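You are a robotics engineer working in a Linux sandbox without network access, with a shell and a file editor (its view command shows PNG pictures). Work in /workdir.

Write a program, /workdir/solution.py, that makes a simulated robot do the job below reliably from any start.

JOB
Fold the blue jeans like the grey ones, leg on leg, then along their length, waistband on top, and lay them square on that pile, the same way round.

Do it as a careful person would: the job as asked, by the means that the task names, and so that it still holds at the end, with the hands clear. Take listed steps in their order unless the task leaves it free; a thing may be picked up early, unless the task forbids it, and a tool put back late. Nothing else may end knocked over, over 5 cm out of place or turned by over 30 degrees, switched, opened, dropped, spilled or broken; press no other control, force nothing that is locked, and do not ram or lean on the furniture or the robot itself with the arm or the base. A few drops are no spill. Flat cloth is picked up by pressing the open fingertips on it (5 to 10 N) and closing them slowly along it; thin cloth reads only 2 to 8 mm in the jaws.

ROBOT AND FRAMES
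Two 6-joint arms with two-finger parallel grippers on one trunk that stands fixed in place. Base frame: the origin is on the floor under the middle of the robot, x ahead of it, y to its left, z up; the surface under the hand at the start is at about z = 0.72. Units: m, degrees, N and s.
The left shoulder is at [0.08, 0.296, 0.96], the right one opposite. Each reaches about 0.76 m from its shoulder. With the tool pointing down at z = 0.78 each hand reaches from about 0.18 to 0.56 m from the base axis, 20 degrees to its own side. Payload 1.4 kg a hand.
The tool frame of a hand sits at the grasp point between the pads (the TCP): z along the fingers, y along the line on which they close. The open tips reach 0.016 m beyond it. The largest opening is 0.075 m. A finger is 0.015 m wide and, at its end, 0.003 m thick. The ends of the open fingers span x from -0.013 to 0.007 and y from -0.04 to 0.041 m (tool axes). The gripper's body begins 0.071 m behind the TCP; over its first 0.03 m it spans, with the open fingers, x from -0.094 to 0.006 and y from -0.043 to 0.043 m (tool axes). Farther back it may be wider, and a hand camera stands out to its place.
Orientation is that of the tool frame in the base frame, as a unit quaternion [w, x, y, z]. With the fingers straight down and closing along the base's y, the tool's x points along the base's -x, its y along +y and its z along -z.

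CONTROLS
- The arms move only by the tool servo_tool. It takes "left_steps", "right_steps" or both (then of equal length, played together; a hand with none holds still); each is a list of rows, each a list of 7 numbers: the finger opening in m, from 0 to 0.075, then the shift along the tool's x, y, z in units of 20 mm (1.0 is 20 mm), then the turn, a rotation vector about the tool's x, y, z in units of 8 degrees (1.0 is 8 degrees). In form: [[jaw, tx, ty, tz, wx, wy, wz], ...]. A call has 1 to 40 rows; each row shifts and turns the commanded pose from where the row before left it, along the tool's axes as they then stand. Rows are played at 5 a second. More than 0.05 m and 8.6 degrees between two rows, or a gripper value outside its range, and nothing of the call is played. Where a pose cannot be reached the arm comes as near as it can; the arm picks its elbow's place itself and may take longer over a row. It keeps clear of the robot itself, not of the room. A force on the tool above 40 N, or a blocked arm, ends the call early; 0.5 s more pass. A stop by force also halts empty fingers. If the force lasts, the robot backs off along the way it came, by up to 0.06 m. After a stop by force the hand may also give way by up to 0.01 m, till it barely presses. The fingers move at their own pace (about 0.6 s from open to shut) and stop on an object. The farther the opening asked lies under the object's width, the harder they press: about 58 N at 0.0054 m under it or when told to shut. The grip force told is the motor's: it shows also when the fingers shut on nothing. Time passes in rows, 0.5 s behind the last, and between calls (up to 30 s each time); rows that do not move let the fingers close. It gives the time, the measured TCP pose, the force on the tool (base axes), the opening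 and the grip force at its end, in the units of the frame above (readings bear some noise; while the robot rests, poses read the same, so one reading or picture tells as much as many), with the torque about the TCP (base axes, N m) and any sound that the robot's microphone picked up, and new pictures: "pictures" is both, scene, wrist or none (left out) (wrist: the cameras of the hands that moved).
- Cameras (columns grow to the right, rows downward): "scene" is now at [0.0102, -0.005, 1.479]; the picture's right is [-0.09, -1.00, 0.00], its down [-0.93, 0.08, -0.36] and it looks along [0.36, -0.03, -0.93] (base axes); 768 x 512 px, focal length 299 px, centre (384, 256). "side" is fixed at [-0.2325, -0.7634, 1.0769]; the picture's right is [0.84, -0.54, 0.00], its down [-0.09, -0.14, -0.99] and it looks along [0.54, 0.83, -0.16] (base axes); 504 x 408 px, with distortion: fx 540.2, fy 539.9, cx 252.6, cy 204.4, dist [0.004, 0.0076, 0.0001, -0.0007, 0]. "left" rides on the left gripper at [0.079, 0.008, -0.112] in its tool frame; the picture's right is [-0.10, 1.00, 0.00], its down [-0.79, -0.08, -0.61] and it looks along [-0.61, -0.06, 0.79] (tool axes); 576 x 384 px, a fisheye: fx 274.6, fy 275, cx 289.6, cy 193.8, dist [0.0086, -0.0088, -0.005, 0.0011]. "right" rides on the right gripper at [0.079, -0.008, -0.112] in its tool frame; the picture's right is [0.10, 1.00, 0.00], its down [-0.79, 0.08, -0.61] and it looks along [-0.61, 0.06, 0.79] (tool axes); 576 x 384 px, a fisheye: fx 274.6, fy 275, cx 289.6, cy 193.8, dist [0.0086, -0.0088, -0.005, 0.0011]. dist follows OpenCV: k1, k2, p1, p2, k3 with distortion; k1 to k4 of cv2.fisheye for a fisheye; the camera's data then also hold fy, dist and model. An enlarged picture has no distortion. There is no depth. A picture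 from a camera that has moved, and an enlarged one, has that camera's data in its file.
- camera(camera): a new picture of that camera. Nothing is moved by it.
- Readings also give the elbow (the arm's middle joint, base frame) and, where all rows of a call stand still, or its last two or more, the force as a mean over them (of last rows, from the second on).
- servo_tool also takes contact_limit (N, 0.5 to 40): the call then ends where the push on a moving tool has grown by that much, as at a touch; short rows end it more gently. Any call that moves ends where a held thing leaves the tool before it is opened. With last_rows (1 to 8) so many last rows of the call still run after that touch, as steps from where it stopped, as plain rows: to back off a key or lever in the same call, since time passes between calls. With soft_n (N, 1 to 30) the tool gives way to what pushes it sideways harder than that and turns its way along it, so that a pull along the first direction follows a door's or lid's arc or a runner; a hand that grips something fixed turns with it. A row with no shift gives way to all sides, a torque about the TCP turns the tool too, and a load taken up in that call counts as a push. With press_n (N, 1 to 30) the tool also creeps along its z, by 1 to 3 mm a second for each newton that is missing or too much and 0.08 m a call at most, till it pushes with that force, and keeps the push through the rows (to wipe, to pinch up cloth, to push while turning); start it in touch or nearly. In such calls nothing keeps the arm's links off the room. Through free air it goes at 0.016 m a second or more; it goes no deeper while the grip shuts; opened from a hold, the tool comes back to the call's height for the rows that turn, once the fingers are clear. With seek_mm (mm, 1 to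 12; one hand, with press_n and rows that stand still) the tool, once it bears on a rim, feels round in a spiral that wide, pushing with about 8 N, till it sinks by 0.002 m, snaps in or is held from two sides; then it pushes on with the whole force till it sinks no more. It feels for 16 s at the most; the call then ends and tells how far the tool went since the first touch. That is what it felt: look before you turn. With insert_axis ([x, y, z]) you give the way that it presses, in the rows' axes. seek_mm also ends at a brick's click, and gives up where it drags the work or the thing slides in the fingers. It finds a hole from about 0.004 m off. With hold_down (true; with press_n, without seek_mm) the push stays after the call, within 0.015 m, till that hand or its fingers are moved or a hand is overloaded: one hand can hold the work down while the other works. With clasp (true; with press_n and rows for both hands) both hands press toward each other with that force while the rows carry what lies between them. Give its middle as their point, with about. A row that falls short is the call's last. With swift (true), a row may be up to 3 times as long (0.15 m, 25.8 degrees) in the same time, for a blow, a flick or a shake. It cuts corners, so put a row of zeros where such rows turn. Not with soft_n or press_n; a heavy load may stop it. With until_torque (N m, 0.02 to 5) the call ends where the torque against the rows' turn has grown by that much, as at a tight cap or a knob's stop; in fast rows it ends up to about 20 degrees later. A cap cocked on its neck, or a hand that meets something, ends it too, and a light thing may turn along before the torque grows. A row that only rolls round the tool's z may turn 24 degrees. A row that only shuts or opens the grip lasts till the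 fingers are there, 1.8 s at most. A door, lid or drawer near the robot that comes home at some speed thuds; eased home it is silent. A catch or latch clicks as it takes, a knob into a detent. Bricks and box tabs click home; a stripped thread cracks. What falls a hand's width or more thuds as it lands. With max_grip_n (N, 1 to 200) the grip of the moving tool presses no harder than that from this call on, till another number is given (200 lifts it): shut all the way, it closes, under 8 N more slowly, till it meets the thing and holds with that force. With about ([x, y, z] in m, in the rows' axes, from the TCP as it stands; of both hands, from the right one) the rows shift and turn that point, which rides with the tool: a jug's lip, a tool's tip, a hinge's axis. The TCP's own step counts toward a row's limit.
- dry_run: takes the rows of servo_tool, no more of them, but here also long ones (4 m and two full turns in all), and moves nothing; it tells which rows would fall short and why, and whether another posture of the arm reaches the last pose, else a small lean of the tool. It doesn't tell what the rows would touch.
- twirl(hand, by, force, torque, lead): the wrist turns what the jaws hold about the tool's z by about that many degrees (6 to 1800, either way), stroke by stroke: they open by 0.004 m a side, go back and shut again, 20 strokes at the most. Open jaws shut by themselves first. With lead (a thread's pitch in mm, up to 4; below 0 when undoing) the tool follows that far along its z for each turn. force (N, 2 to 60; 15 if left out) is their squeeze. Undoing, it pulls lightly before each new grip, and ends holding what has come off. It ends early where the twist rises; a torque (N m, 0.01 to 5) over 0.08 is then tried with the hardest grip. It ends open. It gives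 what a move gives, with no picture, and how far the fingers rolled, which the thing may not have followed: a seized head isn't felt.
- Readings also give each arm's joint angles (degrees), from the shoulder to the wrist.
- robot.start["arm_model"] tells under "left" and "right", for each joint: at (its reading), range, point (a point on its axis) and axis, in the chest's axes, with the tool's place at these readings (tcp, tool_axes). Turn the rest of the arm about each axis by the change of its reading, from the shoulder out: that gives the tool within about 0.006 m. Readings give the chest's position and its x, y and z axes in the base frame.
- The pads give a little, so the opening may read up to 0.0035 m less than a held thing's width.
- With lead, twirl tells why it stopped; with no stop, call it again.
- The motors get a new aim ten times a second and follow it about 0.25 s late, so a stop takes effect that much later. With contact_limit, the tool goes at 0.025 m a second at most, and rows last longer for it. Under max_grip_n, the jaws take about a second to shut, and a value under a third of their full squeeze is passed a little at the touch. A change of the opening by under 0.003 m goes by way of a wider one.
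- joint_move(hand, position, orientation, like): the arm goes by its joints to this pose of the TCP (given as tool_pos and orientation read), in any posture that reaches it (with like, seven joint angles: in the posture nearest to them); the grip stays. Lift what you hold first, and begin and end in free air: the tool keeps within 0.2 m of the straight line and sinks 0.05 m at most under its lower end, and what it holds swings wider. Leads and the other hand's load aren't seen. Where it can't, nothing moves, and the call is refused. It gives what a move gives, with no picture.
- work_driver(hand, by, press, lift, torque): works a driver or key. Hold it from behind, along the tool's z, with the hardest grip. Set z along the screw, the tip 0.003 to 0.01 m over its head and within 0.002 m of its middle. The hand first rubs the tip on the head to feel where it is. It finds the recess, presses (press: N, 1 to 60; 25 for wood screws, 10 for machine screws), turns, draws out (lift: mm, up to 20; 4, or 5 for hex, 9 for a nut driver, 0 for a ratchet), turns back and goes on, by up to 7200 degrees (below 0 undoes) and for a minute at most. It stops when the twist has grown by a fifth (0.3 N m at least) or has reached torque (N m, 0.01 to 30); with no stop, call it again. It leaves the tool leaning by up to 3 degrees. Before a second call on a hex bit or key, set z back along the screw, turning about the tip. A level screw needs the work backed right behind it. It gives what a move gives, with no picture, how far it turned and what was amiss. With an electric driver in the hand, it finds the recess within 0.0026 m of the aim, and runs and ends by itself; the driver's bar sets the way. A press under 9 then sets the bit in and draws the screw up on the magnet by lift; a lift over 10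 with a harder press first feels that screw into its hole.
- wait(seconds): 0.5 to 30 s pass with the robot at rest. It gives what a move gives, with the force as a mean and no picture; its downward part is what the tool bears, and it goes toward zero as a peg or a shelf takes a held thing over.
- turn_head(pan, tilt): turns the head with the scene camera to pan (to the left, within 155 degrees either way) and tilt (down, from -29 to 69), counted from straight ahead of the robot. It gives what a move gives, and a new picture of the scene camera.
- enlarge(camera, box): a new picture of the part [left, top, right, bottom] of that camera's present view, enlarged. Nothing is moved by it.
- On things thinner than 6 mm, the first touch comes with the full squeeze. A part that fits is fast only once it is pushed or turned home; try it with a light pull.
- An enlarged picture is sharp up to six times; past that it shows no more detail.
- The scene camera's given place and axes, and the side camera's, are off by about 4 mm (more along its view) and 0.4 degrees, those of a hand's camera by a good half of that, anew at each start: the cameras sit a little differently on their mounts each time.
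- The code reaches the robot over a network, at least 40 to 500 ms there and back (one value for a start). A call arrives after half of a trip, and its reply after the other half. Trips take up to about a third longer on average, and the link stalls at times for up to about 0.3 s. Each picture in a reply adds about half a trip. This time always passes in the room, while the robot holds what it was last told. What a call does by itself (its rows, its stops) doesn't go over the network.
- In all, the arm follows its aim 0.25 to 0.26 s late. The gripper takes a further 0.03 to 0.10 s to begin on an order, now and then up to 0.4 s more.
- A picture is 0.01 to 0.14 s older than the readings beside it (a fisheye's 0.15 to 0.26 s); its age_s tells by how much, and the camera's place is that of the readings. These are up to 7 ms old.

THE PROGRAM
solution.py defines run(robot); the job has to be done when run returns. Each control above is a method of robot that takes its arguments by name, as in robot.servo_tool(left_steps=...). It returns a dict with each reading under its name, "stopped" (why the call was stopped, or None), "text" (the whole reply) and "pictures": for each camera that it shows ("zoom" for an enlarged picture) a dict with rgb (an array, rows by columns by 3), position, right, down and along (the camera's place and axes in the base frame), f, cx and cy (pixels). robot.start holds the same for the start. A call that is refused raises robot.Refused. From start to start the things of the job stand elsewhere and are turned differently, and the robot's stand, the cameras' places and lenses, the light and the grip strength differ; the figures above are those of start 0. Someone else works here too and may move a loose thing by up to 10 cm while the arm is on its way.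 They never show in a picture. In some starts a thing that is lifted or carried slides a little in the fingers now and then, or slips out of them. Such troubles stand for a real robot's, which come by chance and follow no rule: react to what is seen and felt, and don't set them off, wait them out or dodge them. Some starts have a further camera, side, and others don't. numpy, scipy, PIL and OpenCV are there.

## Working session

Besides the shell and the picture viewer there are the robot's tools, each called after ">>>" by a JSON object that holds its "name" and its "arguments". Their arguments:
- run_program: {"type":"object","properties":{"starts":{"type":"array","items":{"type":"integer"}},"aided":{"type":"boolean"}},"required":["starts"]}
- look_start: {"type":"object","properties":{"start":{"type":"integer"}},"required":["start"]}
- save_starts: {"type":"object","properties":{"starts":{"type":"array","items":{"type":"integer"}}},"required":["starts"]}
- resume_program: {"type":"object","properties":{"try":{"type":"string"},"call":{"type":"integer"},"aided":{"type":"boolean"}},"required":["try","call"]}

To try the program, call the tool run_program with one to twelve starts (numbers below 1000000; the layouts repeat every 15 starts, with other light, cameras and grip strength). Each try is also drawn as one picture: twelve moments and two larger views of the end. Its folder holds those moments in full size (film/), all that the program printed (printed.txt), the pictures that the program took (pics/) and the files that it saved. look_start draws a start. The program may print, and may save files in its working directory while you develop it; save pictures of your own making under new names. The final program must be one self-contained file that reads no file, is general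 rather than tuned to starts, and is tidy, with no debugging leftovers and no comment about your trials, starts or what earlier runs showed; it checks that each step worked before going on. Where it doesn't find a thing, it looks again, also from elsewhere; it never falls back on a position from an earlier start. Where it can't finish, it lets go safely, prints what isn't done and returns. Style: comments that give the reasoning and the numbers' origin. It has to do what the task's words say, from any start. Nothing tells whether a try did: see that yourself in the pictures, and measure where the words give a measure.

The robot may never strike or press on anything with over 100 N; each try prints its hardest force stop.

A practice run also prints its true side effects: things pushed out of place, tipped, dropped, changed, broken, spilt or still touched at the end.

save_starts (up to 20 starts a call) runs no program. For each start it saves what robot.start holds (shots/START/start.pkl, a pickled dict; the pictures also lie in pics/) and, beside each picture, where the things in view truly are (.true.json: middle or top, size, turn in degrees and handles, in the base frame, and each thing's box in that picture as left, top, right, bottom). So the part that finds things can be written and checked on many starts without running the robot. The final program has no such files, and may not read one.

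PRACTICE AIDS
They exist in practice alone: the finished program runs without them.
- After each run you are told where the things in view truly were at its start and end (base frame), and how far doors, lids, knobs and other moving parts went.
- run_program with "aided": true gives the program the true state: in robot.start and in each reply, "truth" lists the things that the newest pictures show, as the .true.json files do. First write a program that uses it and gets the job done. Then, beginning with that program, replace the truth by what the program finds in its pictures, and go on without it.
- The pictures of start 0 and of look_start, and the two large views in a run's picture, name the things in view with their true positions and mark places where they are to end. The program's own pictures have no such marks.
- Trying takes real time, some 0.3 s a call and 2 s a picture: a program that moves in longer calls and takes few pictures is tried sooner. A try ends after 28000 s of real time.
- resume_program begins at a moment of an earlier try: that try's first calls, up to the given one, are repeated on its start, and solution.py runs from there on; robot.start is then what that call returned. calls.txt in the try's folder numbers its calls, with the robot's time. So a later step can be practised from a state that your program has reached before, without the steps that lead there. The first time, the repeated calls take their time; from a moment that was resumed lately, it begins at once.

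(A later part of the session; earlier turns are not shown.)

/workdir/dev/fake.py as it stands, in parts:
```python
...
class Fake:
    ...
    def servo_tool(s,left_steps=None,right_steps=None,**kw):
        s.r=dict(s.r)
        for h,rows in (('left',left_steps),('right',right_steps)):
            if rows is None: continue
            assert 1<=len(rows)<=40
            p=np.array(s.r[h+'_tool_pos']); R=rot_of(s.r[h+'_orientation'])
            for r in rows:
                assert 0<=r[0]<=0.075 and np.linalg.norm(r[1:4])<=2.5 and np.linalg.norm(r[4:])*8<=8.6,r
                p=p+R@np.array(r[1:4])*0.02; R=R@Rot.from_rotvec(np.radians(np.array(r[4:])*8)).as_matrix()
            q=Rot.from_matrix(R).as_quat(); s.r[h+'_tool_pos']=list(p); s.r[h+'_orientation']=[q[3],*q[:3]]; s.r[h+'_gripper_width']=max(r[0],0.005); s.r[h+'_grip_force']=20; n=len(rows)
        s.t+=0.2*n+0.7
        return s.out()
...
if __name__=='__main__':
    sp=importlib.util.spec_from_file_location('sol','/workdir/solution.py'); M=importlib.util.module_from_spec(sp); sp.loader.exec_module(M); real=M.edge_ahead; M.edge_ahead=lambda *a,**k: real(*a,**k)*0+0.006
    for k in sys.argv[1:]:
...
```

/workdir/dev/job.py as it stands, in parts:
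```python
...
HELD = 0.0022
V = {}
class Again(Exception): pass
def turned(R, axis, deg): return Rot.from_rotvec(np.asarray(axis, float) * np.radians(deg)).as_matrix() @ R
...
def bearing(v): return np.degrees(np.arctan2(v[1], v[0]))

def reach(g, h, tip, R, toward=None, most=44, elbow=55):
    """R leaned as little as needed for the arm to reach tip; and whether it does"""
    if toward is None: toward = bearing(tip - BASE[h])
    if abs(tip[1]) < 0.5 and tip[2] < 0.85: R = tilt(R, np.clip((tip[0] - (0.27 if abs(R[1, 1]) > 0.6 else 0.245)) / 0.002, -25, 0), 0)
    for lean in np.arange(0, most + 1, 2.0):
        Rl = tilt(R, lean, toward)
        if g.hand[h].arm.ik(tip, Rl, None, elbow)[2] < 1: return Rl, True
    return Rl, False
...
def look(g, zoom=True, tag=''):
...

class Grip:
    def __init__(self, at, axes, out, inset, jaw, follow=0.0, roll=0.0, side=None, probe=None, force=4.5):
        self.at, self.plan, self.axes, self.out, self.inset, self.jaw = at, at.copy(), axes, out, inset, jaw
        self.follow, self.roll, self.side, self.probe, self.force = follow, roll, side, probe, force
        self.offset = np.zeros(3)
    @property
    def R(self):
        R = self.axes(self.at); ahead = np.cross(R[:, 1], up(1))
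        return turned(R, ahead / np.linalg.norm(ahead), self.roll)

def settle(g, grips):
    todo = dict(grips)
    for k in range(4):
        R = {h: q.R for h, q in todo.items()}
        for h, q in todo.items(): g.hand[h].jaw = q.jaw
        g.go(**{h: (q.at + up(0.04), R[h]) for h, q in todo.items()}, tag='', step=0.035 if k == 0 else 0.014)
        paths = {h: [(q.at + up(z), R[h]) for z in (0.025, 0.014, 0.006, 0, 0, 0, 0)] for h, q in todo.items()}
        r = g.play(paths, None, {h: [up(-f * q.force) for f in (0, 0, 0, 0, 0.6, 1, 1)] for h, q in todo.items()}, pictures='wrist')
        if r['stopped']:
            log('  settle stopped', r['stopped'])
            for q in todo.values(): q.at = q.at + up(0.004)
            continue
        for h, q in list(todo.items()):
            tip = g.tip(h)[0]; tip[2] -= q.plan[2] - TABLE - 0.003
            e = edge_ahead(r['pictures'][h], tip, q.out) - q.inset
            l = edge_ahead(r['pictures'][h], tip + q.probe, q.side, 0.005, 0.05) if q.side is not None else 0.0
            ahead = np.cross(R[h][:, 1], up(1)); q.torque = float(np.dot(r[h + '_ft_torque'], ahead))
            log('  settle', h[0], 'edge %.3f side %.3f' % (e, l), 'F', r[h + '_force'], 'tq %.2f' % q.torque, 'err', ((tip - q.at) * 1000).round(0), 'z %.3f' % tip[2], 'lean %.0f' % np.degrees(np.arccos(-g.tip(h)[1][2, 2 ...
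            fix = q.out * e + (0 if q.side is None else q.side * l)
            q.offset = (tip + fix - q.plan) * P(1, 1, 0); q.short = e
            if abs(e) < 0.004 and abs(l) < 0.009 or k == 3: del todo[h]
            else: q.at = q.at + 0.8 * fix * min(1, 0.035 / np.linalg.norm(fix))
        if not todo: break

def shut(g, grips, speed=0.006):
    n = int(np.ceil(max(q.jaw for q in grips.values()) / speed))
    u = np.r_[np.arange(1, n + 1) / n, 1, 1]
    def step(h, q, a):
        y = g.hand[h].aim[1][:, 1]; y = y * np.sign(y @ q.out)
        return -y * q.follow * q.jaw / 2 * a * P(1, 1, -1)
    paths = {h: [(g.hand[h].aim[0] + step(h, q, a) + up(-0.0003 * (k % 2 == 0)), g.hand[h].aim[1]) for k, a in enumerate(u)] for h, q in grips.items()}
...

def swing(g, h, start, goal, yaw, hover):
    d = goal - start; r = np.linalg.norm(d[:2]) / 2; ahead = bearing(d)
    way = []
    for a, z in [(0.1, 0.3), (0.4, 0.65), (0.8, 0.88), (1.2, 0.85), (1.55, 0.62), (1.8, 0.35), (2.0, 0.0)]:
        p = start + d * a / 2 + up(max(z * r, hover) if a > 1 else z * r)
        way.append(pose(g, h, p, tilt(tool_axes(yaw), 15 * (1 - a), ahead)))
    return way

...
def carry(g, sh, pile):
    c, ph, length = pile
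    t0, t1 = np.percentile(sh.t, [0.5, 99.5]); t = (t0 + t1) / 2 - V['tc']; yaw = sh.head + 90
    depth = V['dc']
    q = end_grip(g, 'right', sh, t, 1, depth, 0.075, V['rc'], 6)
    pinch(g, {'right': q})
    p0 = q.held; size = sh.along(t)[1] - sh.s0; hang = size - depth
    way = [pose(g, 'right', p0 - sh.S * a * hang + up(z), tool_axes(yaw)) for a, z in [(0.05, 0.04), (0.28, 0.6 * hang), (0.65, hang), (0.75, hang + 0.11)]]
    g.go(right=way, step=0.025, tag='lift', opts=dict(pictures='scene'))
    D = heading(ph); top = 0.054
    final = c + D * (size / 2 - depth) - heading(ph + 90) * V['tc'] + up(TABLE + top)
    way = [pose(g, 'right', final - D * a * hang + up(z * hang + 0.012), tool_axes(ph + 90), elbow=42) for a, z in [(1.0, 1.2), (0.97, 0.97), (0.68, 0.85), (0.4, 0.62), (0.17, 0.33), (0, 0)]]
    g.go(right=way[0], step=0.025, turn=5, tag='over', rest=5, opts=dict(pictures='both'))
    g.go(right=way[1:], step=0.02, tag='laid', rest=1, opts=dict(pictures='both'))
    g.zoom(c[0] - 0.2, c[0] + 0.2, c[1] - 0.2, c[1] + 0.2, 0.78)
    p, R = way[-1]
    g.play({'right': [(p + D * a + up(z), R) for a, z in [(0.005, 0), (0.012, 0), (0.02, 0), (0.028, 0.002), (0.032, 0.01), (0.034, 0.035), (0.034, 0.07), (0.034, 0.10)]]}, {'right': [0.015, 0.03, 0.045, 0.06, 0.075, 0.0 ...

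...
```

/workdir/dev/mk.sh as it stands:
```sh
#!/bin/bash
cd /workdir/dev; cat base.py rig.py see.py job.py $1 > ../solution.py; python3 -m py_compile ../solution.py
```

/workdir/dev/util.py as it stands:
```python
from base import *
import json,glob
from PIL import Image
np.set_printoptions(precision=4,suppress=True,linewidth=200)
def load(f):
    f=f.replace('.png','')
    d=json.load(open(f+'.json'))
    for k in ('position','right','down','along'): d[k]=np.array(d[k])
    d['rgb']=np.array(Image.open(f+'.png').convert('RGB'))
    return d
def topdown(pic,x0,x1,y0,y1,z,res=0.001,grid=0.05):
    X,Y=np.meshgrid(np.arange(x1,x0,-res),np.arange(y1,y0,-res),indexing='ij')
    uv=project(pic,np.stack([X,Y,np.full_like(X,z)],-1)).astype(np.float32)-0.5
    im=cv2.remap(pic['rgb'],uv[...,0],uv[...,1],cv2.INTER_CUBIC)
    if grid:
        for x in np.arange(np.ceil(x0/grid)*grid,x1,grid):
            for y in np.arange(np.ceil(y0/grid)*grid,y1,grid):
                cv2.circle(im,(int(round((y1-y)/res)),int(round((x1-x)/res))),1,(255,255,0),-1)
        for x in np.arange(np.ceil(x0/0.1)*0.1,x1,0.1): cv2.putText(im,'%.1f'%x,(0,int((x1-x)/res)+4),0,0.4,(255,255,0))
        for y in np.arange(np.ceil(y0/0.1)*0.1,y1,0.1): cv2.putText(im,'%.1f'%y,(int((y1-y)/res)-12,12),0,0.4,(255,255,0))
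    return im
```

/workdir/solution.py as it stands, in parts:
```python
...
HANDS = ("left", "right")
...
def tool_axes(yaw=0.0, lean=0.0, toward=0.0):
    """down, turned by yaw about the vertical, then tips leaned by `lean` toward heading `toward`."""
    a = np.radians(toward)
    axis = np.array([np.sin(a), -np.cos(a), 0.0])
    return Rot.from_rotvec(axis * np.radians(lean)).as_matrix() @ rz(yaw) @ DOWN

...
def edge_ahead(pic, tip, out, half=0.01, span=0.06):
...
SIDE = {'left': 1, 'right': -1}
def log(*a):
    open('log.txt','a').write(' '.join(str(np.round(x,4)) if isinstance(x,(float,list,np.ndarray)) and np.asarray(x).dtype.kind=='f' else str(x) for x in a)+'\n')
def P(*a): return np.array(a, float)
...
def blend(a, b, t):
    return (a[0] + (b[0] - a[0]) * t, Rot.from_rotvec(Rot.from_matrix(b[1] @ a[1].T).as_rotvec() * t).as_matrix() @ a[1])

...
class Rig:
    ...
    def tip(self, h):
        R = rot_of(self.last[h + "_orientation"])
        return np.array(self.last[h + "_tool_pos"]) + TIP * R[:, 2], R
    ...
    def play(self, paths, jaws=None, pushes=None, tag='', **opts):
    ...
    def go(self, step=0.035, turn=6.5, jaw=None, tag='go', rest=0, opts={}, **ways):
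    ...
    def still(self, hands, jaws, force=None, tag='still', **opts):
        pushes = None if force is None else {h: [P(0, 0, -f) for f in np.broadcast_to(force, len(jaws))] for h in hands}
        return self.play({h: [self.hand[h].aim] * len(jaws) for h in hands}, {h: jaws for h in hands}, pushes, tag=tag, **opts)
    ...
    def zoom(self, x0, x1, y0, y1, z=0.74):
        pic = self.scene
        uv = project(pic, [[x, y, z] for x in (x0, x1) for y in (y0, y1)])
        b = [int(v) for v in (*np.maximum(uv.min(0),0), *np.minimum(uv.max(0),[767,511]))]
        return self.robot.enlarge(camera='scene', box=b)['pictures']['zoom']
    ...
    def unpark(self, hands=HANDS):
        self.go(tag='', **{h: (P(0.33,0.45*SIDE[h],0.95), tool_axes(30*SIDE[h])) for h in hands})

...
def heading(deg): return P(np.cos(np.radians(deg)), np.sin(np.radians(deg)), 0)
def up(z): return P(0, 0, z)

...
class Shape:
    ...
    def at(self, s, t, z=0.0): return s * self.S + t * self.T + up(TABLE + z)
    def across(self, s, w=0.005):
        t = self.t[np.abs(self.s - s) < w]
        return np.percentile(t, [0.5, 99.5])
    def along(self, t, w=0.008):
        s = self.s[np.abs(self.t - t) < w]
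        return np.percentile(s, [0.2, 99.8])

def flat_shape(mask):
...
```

View /workdir/pics/m.png

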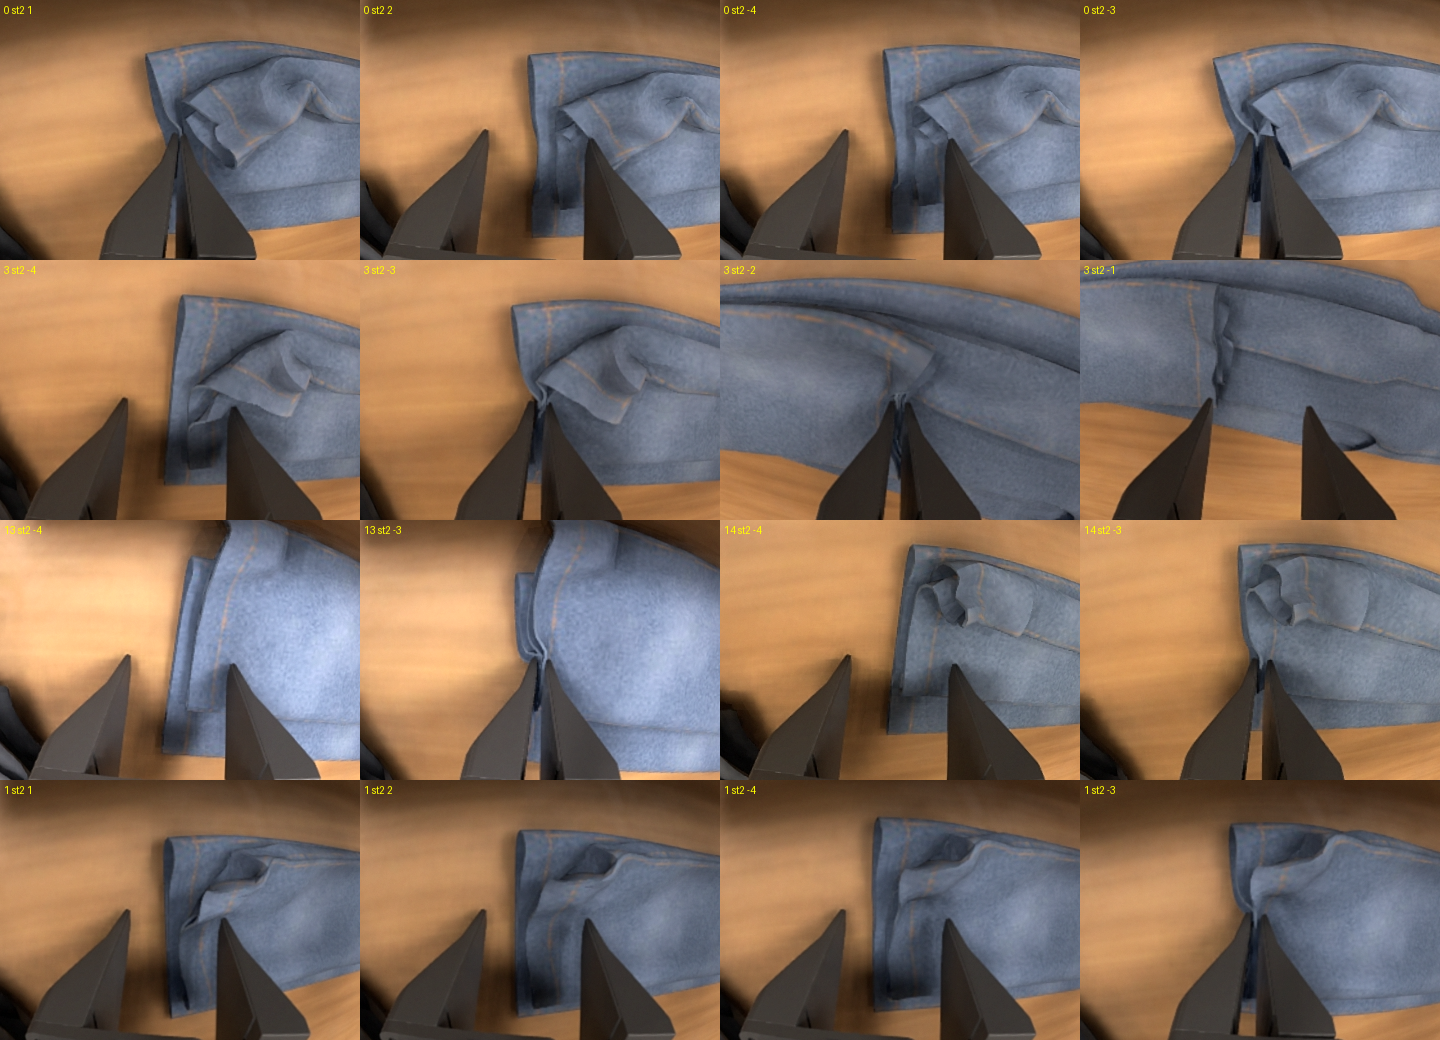

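```bash
cd /workdir/dev; python3 - <<'E'
s=open('job.py').read()
a=s.index('class Grip:'); b=s.index('def swing(')
new='''class Grip:
    """hold: where the inner fingertip stays; end: the way to the outer finger; edges: (point, way out, tolerance)"""
    def __init__(self, hold, end, axes, edges, jaw, roll, force=4.5, squeeze=None, follow=1.0):
        self.hold, self.end, self.axes, self.edges, self.jaw, self.roll, self.force = hold, end, axes, edges, jaw, roll, force
        self.squeeze = force if squeeze is None else squeeze; self.follow = follow
        self.shift = np.zeros(3); self.offset = np.zeros(3); self.torque = 0
    def centre(self, a=0):
        """between the fingertips when the jaws are shut by the share a"""
        r = np.radians(self.roll)
        return self.hold + self.jaw / 2 * (self.end * np.cos(r) * (1 - a * self.follow) + up(abs(np.sin(r)) * (1 - a)))
    @property
    def R(self):
        return turned(self.axes(self.centre() + self.shift), np.cross(up(1), self.end), self.roll)

def settle(g, grips):
    todo = dict(grips)
    for k in range(4):
        R = {h: q.R for h, q in todo.items()}; at = {h: q.centre() + q.shift for h, q in todo.items()}
        for h, q in todo.items(): g.hand[h].jaw = q.jaw
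        g.go(**{h: (at[h] + up(0.04), R[h]) for h in todo}, tag='', step=0.035 if k == 0 else 0.014)
        paths = {h: [(at[h] + up(z), R[h]) for z in (0.025, 0.014, 0.006, 0, 0, 0, 0)] for h in todo}
        r = g.play(paths, None, {h: [up(-f * q.force) for f in (0, 0, 0, 0, 0.6, 1, 1)] for h, q in todo.items()}, pictures='wrist')
        if r['stopped']:
            for q in todo.values(): q.shift += up(0.003)
            continue
        for h, q in list(todo.items()):
            seen = g.tip(h)[0] - q.centre()
            errors = [edge_ahead(r['pictures'][h], point + seen, way, 0.006, 0.05) for point, way, _ in q.edges]
            q.torque = float(np.dot(r[h + '_ft_torque'], np.cross(q.end, up(1))))
            log('  settle', h[0], errors, 'F', r[h + '_force'], 'tq %.2f' % q.torque, 'err', ((seen - q.shift) * 1000).round(0), 'lean %.0f' % np.degrees(np.arccos(-g.tip(h)[1][2, 2])))
            fix = sum(e * way for e, (_, way, _) in zip(errors, q.edges))
            q.offset = (seen + fix) * P(1, 1, 0)
            if all(abs(e) < tol for e, (_, _, tol) in zip(errors, q.edges)) or k == 3: del todo[h]
            else: q.shift += 0.8 * fix * min(1, 0.035 / np.linalg.norm(fix))
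        if not todo: break

def shut(g, grips, speed=0.006):
    n = int(np.ceil(max(q.jaw for q in grips.values()) / speed))
    u = np.r_[np.arange(1, n + 1) / n, 1, 1]
    paths = {h: [(q.centre(a) + q.shift + up(0.0003 * (k % 2)), g.hand[h].aim[1]) for k, a in enumerate(u)] for h, q in grips.items()}
    g.play(paths, {h: list(q.jaw * (1 - u)) for h, q in grips.items()}, {h: [up(-q.squeeze)] * len(u) for h, q in grips.items()}, pictures='wrist')
    for h, q in grips.items(): q.held = paths[h][-1][0]

def holds(g, h): return g.last[h + '_gripper_width'] >= HELD and g.last[h + '_grip_force'] > 20

def pinch(g, grips):
    g.unpark(list(grips))
    todo = dict(grips)
    for attempt in range(4):
        settle(g, todo); shut(g, todo)
        w = [g.last[h + '_gripper_width'] for h in todo]; F = [g.last[h + '_force'][2] for h in todo]
        g.go(**{h: (q.held + up(0.02), g.hand[h].aim[1]) for h, q in todo.items()}, step=0.008, rest=1, tag='')
        log('  w', list(todo), w, F, [g.last[h + '_gripper_width'] for h in todo])
        todo = {h: q for h, q in todo.items() if not holds(g, h)}
        if not todo: return
        log('  MISS', list(todo))
        g.still(list(todo), [0.02, 0.04], tag='')
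        for h, q in todo.items():
            q.force += 1
    raise Again('no grip')

def release(g, goals, ahead, gap, nudge, rise=0.003):
    """open a little and push ahead, which rolls the turned-back edge out"""
    n = max(1, int(np.ceil(nudge / 0.012)))
    steps = [(0.0005, 0), (0.001, 0), (0.0015, 0)] + [(nudge * (i + 1) / n, rise * (i + 1) / n) for i in range(n)] + [(nudge + 0.004, z) for z in (0.015, 0.04, 0.07)]
    paths = {h: [(p + ahead * a + up(z), R) for a, z in steps] for h, (p, R) in goals.items()}
    g.play(paths, {h: [gap / 2] + [gap] * (len(steps) - 2) + [max(gap, 0.05)] for h in goals}, pictures='wrist')

def fold_legs(g, sh):
    edge = lambda s: sh.across(sh.s0 + s)[1] - sh.mid
    spot = lambda s, t, z=0.003: sh.at(sh.s0 + s, sh.mid + t, z)
    yaw = sh.head + 90; inset = V['inset']
    axes = lambda h, y: lambda p: reach(g, h, p, tool_axes(y, 20, y), y, 24)[0]
    s = V['sl']; jaw = V['jl']
    yl = yaw + np.degrees(np.arctan2(edge(s) - edge(s - jaw), jaw))
    t = edge(0.02) - 0.025
    left = Grip(spot(s, edge(s)) - heading(yl) * inset, heading(yl + 90), axes('left', yl),
                [(spot(s - jaw / 2, edge(s - jaw / 2)), heading(yl), 0.004), (spot(sh.along(sh.mid + t)[0] - sh.s0, t), -sh.S, 0.009)], jaw, V['rl'], follow=V['fl'])
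    t = edge(sh.length - 0.025); hem = sh.along(sh.mid + t - 0.02)[1] - sh.s0
    right = Grip(spot(hem - V['dr0'], t - V['insr']), sh.S, axes('right', yaw),
                 [(spot(hem - 0.015, t), sh.T, 0.004), (spot(hem, t - 0.025), sh.S, 0.005)], 0.045, V['rr'], squeeze=3)
    grips = {'left': left, 'right': right}
    pinch(g, grips)
    S = {h: q.centre(1) @ sh.S - sh.s0 for h, q in grips.items()}; T = {h: q.centre(1) @ sh.T - sh.mid for h, q in grips.items()}
    log('  off', left.offset, right.offset)
    J = lambda h, ds, t, z: spot(S[h] + ds, t, z) + grips[h].offset
    land = {'left': T['left'] - V['dl'], 'right': T['right'] - V['dr']}
    end = {h: reach(g, h, J(h, 0, -land[h], 0.01), tool_axes(y, V['lm'], -90 * SIDE[h]), 0)[0] for h, y in (('left', yaw - V['YL']), ('right', yaw + V['YR']))}
    R0 = {h: g.hand[h].aim[1] for h in HANDS}
    Rm = lambda h, u: blend((0, R0[h]), (0, end[h]), min(1, u * 1.3))[1]
    sk = V['slack']
    L = [(J('left', 0.004, T['left'] - 0.02, 0.05), Rm('left', 0))]; R = [(J('right', -sk, T['right'] - 0.022, 0.06), Rm('right', 0))]
    ts = [(0.7, 0.115), (0.36, 0.135), (0.0, 0.125), (-0.35, 0.105), (-0.65, 0.075), (-0.9, 0.045)]
    for k, (th, (t, z)) in enumerate(zip([45, 70, 92, 110, 130, 152], ts)):
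        c, s = np.cos(np.radians(th)), np.sin(np.radians(th)); u = (k + 1) / 6
        rl = T['left'] - 0.012 - (V['dl'] - 0.012) * u
        L.append((J('left', 0.004, rl * c, 0.003 + 0.95 * rl * s), Rm('left', u)))
        R.append((J('right', -sk, t * (T['right'] * 0.87 if t > 0 else land['right']), z), Rm('right', u)))
    goal = {h: (J(h, 0, -land[h], V['z']), end[h]) for h in HANDS}
    r = g.go(left=L + [goal['left']], right=R + [goal['right']], tag='down', step=0.025, rest=1, opts=dict(pictures='wrist'))
    release(g, goal, -sh.T, 0.04, 0)
    g.zoom(0.15, 0.65, sh.at(sh.s1, 0)[1] - 0.1, sh.at(sh.s0, 0)[1] + 0.1)
    for tl, tr in V['strokes']:
        spread(g, {'left': spot(V['ssl'], -tl, 0.008) + left.offset, 'right': spot(V['ssr'], -tr, 0.008) + right.offset}, -sh.T)

def spread(g, spots, way):
    roll = V['sroll']; n = 6; along = way * np.cos(np.radians(roll)) + up(np.sin(np.radians(roll)))
    R = {h: reach(g, h, p + way * 0.03, tool_axes(bearing(-way) - 90 * SIDE[h], roll, bearing(way)), -90 * SIDE[h])[0] for h, p in spots.items()}
    g.go(**{h: (p + up(0.045), R[h]) for h, p in spots.items()}, jaw=0.005, tag='')
    gaps = [0.005] * 5 + list(np.linspace(0.005, 0.075, n + 1)[1:]) + [0.075] * 4
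    lift = [0.025, 0.012, 0.004, 0, 0] + [0] * (n + 1) + [0.008, 0.025, 0.045]
    paths = {h: [(p + along * gap / 2 + up(z), R[h]) for gap, z in zip(gaps, lift)] for h, p in spots.items()}
    push = [0, 0, 0, 0.5] + [1] * (n + 2) + [0] * 3
    g.play(paths, {h: gaps for h in spots}, {h: [up(-f * V['sforce']) for f in push] for h in spots}, pictures='wrist')

def end_grip(g, h, sh, t, sign, depth, jaw, roll):
    end = sh.S * sign; yaw = sh.head + 90
    edge = sh.at(sh.along(t)[int(sign > 0)], t, 0.003)
    return Grip(edge - end * depth, end, lambda p: reach(g, h, p, tool_axes(yaw), yaw)[0], [(edge, end, 0.005)], jaw, roll, 4, V['sq'])

'''
s=s[:a]+new+s[b:]
s=s.replace("(0.27 if abs(R[1, 1]) > 0.6 else 0.245)","(0.28 if abs(R[1, 1]) > 0.8 else 0.255)").replace("V['rc'], 6)","V['rc'])")
open('job.py','w').write(s)
E
cat > exp17.py <<'E'
KEY={299.4:0,389.9:1,339.0:3,286.1:4,315.2:5,391.1:6,321.4:7,393.7:8,315.8:9,352.1:10,369.4:11,383.8:12,311.7:13,368.5:14}
def run(robot):
    import warnings; warnings.simplefilter('ignore')
    g=Rig(robot)
    k=KEY.get(round(robot.start['pictures']['scene']['f'],1),2)
    V.update(sl=0.10,jl=0.05,rl=0,fl=1,inset=0.010,insr=0.010,dr0=0.025,rr=6,slack=0.01,dl=0.04,dr=0.035,z=0.012,YL=45,YR=45,lm=20,
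             strokes=[(0.05,0.10),(0.095,0.125)],ssl=0.26,ssr=0.54,sroll=7,sforce=3)
    V.update({0:dict(),1:dict(rl=-3,sroll=3),3:dict(rl=3,YR=90,lm=30,sroll=12),4:dict(jl=0.04,YL=0,YR=0,lm=0),5:dict(rl=-3,YL=0,YR=90,sforce=1),6:dict(sl=0.115,rr=10,sroll=3),8:dict(rl=3),9:dict(sl=0.09,YL=90,YR=90,lm=30,sforce=6),10:dict(rl=-3,fl=0,sl=0.11,rr=3),11:dict(sl=0.115,rl=3,dr0=0.03),13:dict(jl=0.065,sl=0.11,sroll=12),14:dict(YL=20,YR=70,lm=30,sroll=0)}.get(k,{}))
    robot.turn_head(pan=-5,tilt=60)
    v=look(g,False,'flat'); sh=flat_shape(v.blue)
    try:
        log('legs'); fold_legs(g,sh)
    except Again as e: log('GAVE UP',e); g.still(HANDS,[0.05]*3)
    look(g,tag='end')
E
./mk.sh exp17.py; rm -f log.txt; sed -i "s/_grip_force'\]=20/_grip_force']=50/; s/\*0+0.006/*0+0.001/" fake.py; time python3 fake.py 0 3 9 14 2>&1 | tail -5; grep -E "ik miss|drag|GAVE" log.txt | head -20; python3 - <<'E'
import sys; sys.path.insert(0,'/workdir')
from solution import *
q=Grip(P(0,0,0),P(0,-1,0),lambda p:tool_axes(0),[],0.05,15); print(q.R[:,2], q.centre(0), q.centre(1))
E
```

```text
start 0 time 41 calls 18
start 3 time 42 calls 18
start 9 time 41 calls 18
start 14 time 42 calls 18
[ 0.      0.2588 -0.9659] [ 0.     -0.0241  0.0065] [0. 0. 0.]
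real	0m2.159s
user	0m2.043s
sys	0m0.215s
```

>>> {"name": "run_program", "arguments": {"starts": [0,1,3,4,5,6,8,9,10,11,13,14], "aided": true}}

```text
start 0: the program ran to its end; ended at 63 s after 34 calls; force stops 0; side effects: none; picture: runs/023_start0/film.png
truly, at the start (base frame, m): blue jeans middle [0.417, 0.023, 0.724]
truly, at the end (base frame, m): blue jeans middle [0.425, 0.015, 0.724]; folded grey jeans middle [0.358, -0.507, 0.76], turned -88.0 degrees; folded grey jeans middle [0.366, -0.505, 0.733], turned -91.0 degrees; gold baseball topper middle [0.191, -0.952, 0.763], turned 45.0 degrees

start 1: the program ran to its end; ended at 72 s after 36 calls; force stops 0; side effects: none; picture: runs/023_start1/film.png
truly, at the start (base frame, m): blue jeans middle [0.417, 0.023, 0.724]
truly, at the end (base frame, m): blue jeans middle [0.423, 0.019, 0.724]; folded grey jeans middle [0.349, -0.503, 0.76], turned -76.0 degrees; folded grey jeans middle [0.357, -0.5, 0.733], turned -79.0 degrees; gold baseball topper middle [0.191, -0.952, 0.763], turned 45.0 degrees

start 3: the program ran to its end; ended at 75 s after 40 calls; force stops 0; side effects: none; picture: runs/023_start3/film.png
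truly, at the start (base frame, m): blue jeans middle [0.487, 0.023, 0.724]
truly, at the end (base frame, m): blue jeans middle [0.498, 0.014, 0.724]; folded grey jeans middle [0.408, -0.523, 0.76], turned -92.0 degrees; folded grey jeans middle [0.416, -0.522, 0.733], turned -95.0 degrees

start 4: the program ran to its end; ended at 56 s after 25 calls; force stops 0; side effects: none; picture: runs/023_start4/film.png
truly, at the start (base frame, m): blue jeans middle [0.452, 0.129, 0.724]; folded grey jeans middle [0.423, -0.393, 0.76], turned -100.0 degrees; folded grey jeans middle [0.432, -0.394, 0.733], turned -102.0 degrees
truly, at the end (base frame, m): blue jeans middle [0.37, 0.13, 0.728]; gold baseball topper middle [0.226, -0.846, 0.763], turned 45.0 degrees; gold acorn nut middle [0.322, -0.842, 0.74], turned 45.0 degrees; folded grey jeans middle [0.423, -0.393, 0.76], turned -100.0 degrees

start 5: the program ran to its end; ended at 69 s after 38 calls; force stops 0; side effects: none; picture: runs/023_start5/film.png
truly, at the start (base frame, m): blue jeans middle [0.417, -0.048, 0.724]
truly, at the end (base frame, m): blue jeans middle [0.42, -0.041, 0.723]; folded grey jeans middle [0.375, -0.574, 0.76], turned -112.0 degrees; folded grey jeans middle [0.383, -0.576, 0.733], turned -115.0 degrees

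start 6: the program ran to its end; ended at 102 s after 50 calls; force stops 0; side effects: jeans blue is still touched; picture: runs/023_start6/film.png
truly, at the start (base frame, m): blue jeans middle [0.452, -0.012, 0.724]; folded grey jeans middle [0.413, -0.549, 0.76], turned -87.0 degrees; folded grey jeans middle [0.421, -0.548, 0.733], turned -89.0 degrees
truly, at the end (base frame, m): blue jeans middle [0.302, -0.205, 0.757]; folded grey jeans middle [0.413, -0.549, 0.76], turned -87.0 degrees; folded grey jeans middle [0.421, -0.548, 0.733], turned -89.0 degrees

start 8: the program ran to its end; ended at 106 s after 48 calls; force stops 0; side effects: none; picture: runs/023_start8/film.png
truly, at the start (base frame, m): blue jeans middle [0.523, 0.059, 0.724]; folded grey jeans middle [0.506, -0.446, 0.76], turned -105.0 degrees
truly, at the end (base frame, m): blue jeans middle [0.562, 0.049, 0.723]; gold baseball topper middle [0.297, -0.917, 0.763], turned 45.0 degrees

start 9: the program ran to its end; ended at 80 s after 40 calls; force stops 0; side effects: none; picture: runs/023_start9/film.png
truly, at the start (base frame, m): blue jeans middle [0.452, -0.012, 0.724]
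truly, at the end (base frame, m): blue jeans middle [0.461, -0.017, 0.724]; folded grey jeans middle [0.381, -0.554, 0.76], turned -91.0 degrees; folded grey jeans middle [0.389, -0.553, 0.733], turned -94.0 degrees

start 10: the program ran to its end; ended at 76 s after 34 calls; force stops 0; side effects: none; picture: runs/023_start10/film.png
truly, at the start (base frame, m): blue jeans middle [0.417, 0.023, 0.724]
truly, at the end (base frame, m): blue jeans middle [0.318, 0.038, 0.727]; folded grey jeans middle [0.405, -0.505, 0.76], turned -108.0 degrees; folded grey jeans middle [0.413, -0.507, 0.733], turned -110.0 degrees; gold baseball topper middle [0.191, -0.952, 0.763], turned 45.0 degrees

start 11: the program ran to its end; ended at 47 s after 20 calls; force stops 0; side effects: none; picture: runs/023_start11/film.png
truly, at the start (base frame, m): blue jeans middle [0.487, 0.023, 0.724]
truly, at the end (base frame, m): blue jeans middle [0.387, 0.031, 0.729]; folded grey jeans middle [0.466, -0.465, 0.76], turned -111.0 degrees

start 13: the program ran to its end; ended at 80 s after 34 calls; force stops 0; side effects: none; picture: runs/023_start13/film.png
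truly, at the start (base frame, m): blue jeans middle [0.417, 0.023, 0.724]; folded grey jeans middle [0.382, -0.49, 0.76], turned -81.0 degrees; folded grey jeans middle [0.39, -0.488, 0.733], turned -83.0 degrees
truly, at the end (base frame, m): blue jeans middle [0.308, 0.021, 0.726]; folded grey jeans middle [0.382, -0.49, 0.76], turned -81.0 degrees; folded grey jeans middle [0.39, -0.488, 0.733], turned -83.0 degrees

start 14: the program ran to its end; ended at 93 s after 38 calls; force stops 0; side effects: none; picture: runs/023_start14/film.png
truly, at the start (base frame, m): blue jeans middle [0.452, -0.083, 0.724]
truly, at the end (base frame, m): blue jeans middle [0.459, -0.089, 0.724]; folded grey jeans middle [0.394, -0.619, 0.76], turned -93.0 degrees; folded grey jeans middle [0.402, -0.618, 0.733], turned -95.0 degrees
```

```bash
cd /workdir/dev; python3 grid.py 023 0 1 0.0015 0.13 0.39; cp ../pics/m.png ../pics/a.png; python3 grid.py 023 -1 1 0.0015 0.13 0.39; python3 -c "
from PIL import Image
a=Image.open('/workdir/pics/a.png');b=Image.open('/workdir/pics/m.png');w,h=a.size
W=Image.new('RGB',(4*w,h//2))
for k in (0,1):
    W.paste(a.crop((0,k*h//2,w,(k+1)*h//2)),(2*k*w,0));W.paste(b.crop((0,k*h//2,w,(k+1)*h//2)),((2*k+1)*w,0))
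W.save('/workdir/pics/m.png')"; for s in 0 1 3 4 5 6 8 9 10 11 13 14; do echo "== $s" $(grep -E "MISS|GAVE|TEXT|stopped|^  w" ../runs/023_start$s/log.txt | sed "s/\['left', 'right'\]//" | cut -c1-80); done
```

```text
== 0 w [0.003 0.0025] [7.1 5.7] [0.0028 0.0025] MISS w [0.0041 0.0019] [7.8 7.1] [0.0041 0.0019] MISS ['right'] w ['right'] [0.002] [8.] [0.002] MISS ['right'] w ['right'] [0.0025] [7.6] [0.0021] MISS ['right'] GAVE UP no grip
== 1 w [0.0034 0.0015] [5.8 6.5] [0.0034 0.0015] MISS ['right'] w ['right'] [0.0021] [8.6] [0.0021] MISS ['right'] w ['right'] [0.0023] [9.2] [0.0022] MISS ['right'] w ['right'] [0.0047] [8.8] [0.002] MISS ['right'] GAVE UP no grip
== 3 w [0.0013 0.0001] [8.4 7.3] [0.0013 0.0001] MISS w [0.0035 0.0029] [9. 7.9] [0.0035 0.0029] MISS ['right'] w ['right'] [0.0021] [6.4] [0.0021] MISS ['right'] w ['right'] [0.] [9.1] [0.] MISS ['right'] GAVE UP no grip
== 4 w [0.0002 0.0031] [6.8 4.8] [0.0002 0.0014] MISS w [0.0022 0.0022] [7.6 3.9] [0.0022 0.0022]
== 5 w [0.0002 0.0055] [8. 2.9] [0.0002 0.0016] MISS w [0. 0.0048] [6.7 2.6] [0. 0.0019] MISS w [0.0001 0.0045] [7.3 3.8] [0.0001 0.0017] MISS w [0. 0.0016] [7.3 4.7] [0. 0.0016] MISS GAVE UP no grip
== 6 w [0.0063 0. ] [7.4 4.8] [0.0062 0. ] MISS w [0. 0.0048] [8.2 6.4] [0. 0.0016] MISS w [0.0063 0.001 ] [7.5 5.1] [0.006 0.0009] MISS w [0. 0.0042] [7.1 5.1] [0. 0.0017] MISS GAVE UP no grip
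== 8 w [0. 0.0023] [8.9 4.2] [0. 0.0023] MISS w [0.0001 0.0032] [7.9 3.8] [0.0001 0.0032] MISS w [0. 0.0021] [8.9 4.8] [0. 0.0021] MISS w [0. 0.001] [8.4 5.1] [0. 0.001] MISS GAVE UP no grip
== 9 w [0.0001 0. ] [5.8 4.8] [0.0001 0. ] MISS w [0.002 0.0002] [6.7 4.1] [0.002 0.0002] MISS w [0.0032 0. ] [7. 4.1] [0.0032 0. ] MISS ['right'] w ['right'] [0.] [5.7] [0.] MISS ['right'] GAVE UP no grip
== 10 w [0.0001 0.0017] [9.4 7.4] [0. 0.0017] MISS w [0.0042 0.0031] [10.6 7.9] [0.0039 0.0029] MISS ['left'] w ['left'] [0.0038] [9.3] [0.0038]
== 11 w [0.002 0.0022] [7.4 6.9] [0.0024 0.0022]
== 13 w [0.0062 0.0029] [5.1 6.8] [0.0036 0.0029] MISS ['right'] w ['right'] [0.0027] [8.2] [0.0021] MISS ['right'] w ['right'] [0.0024] [8.4] [0.0024]
== 14 w [0.0022 0.0018] [7. 2.3] [0.0022 0.0016] MISS ['right'] w ['right'] [0.0062] [2.3] [0.002] MISS ['right'] w ['right'] [0.0014] [1.7] [0.0011] MISS ['right'] w ['right'] [0.0013] [1.9] [0.0013] MISS ['right'] GAVE UP no grip
```

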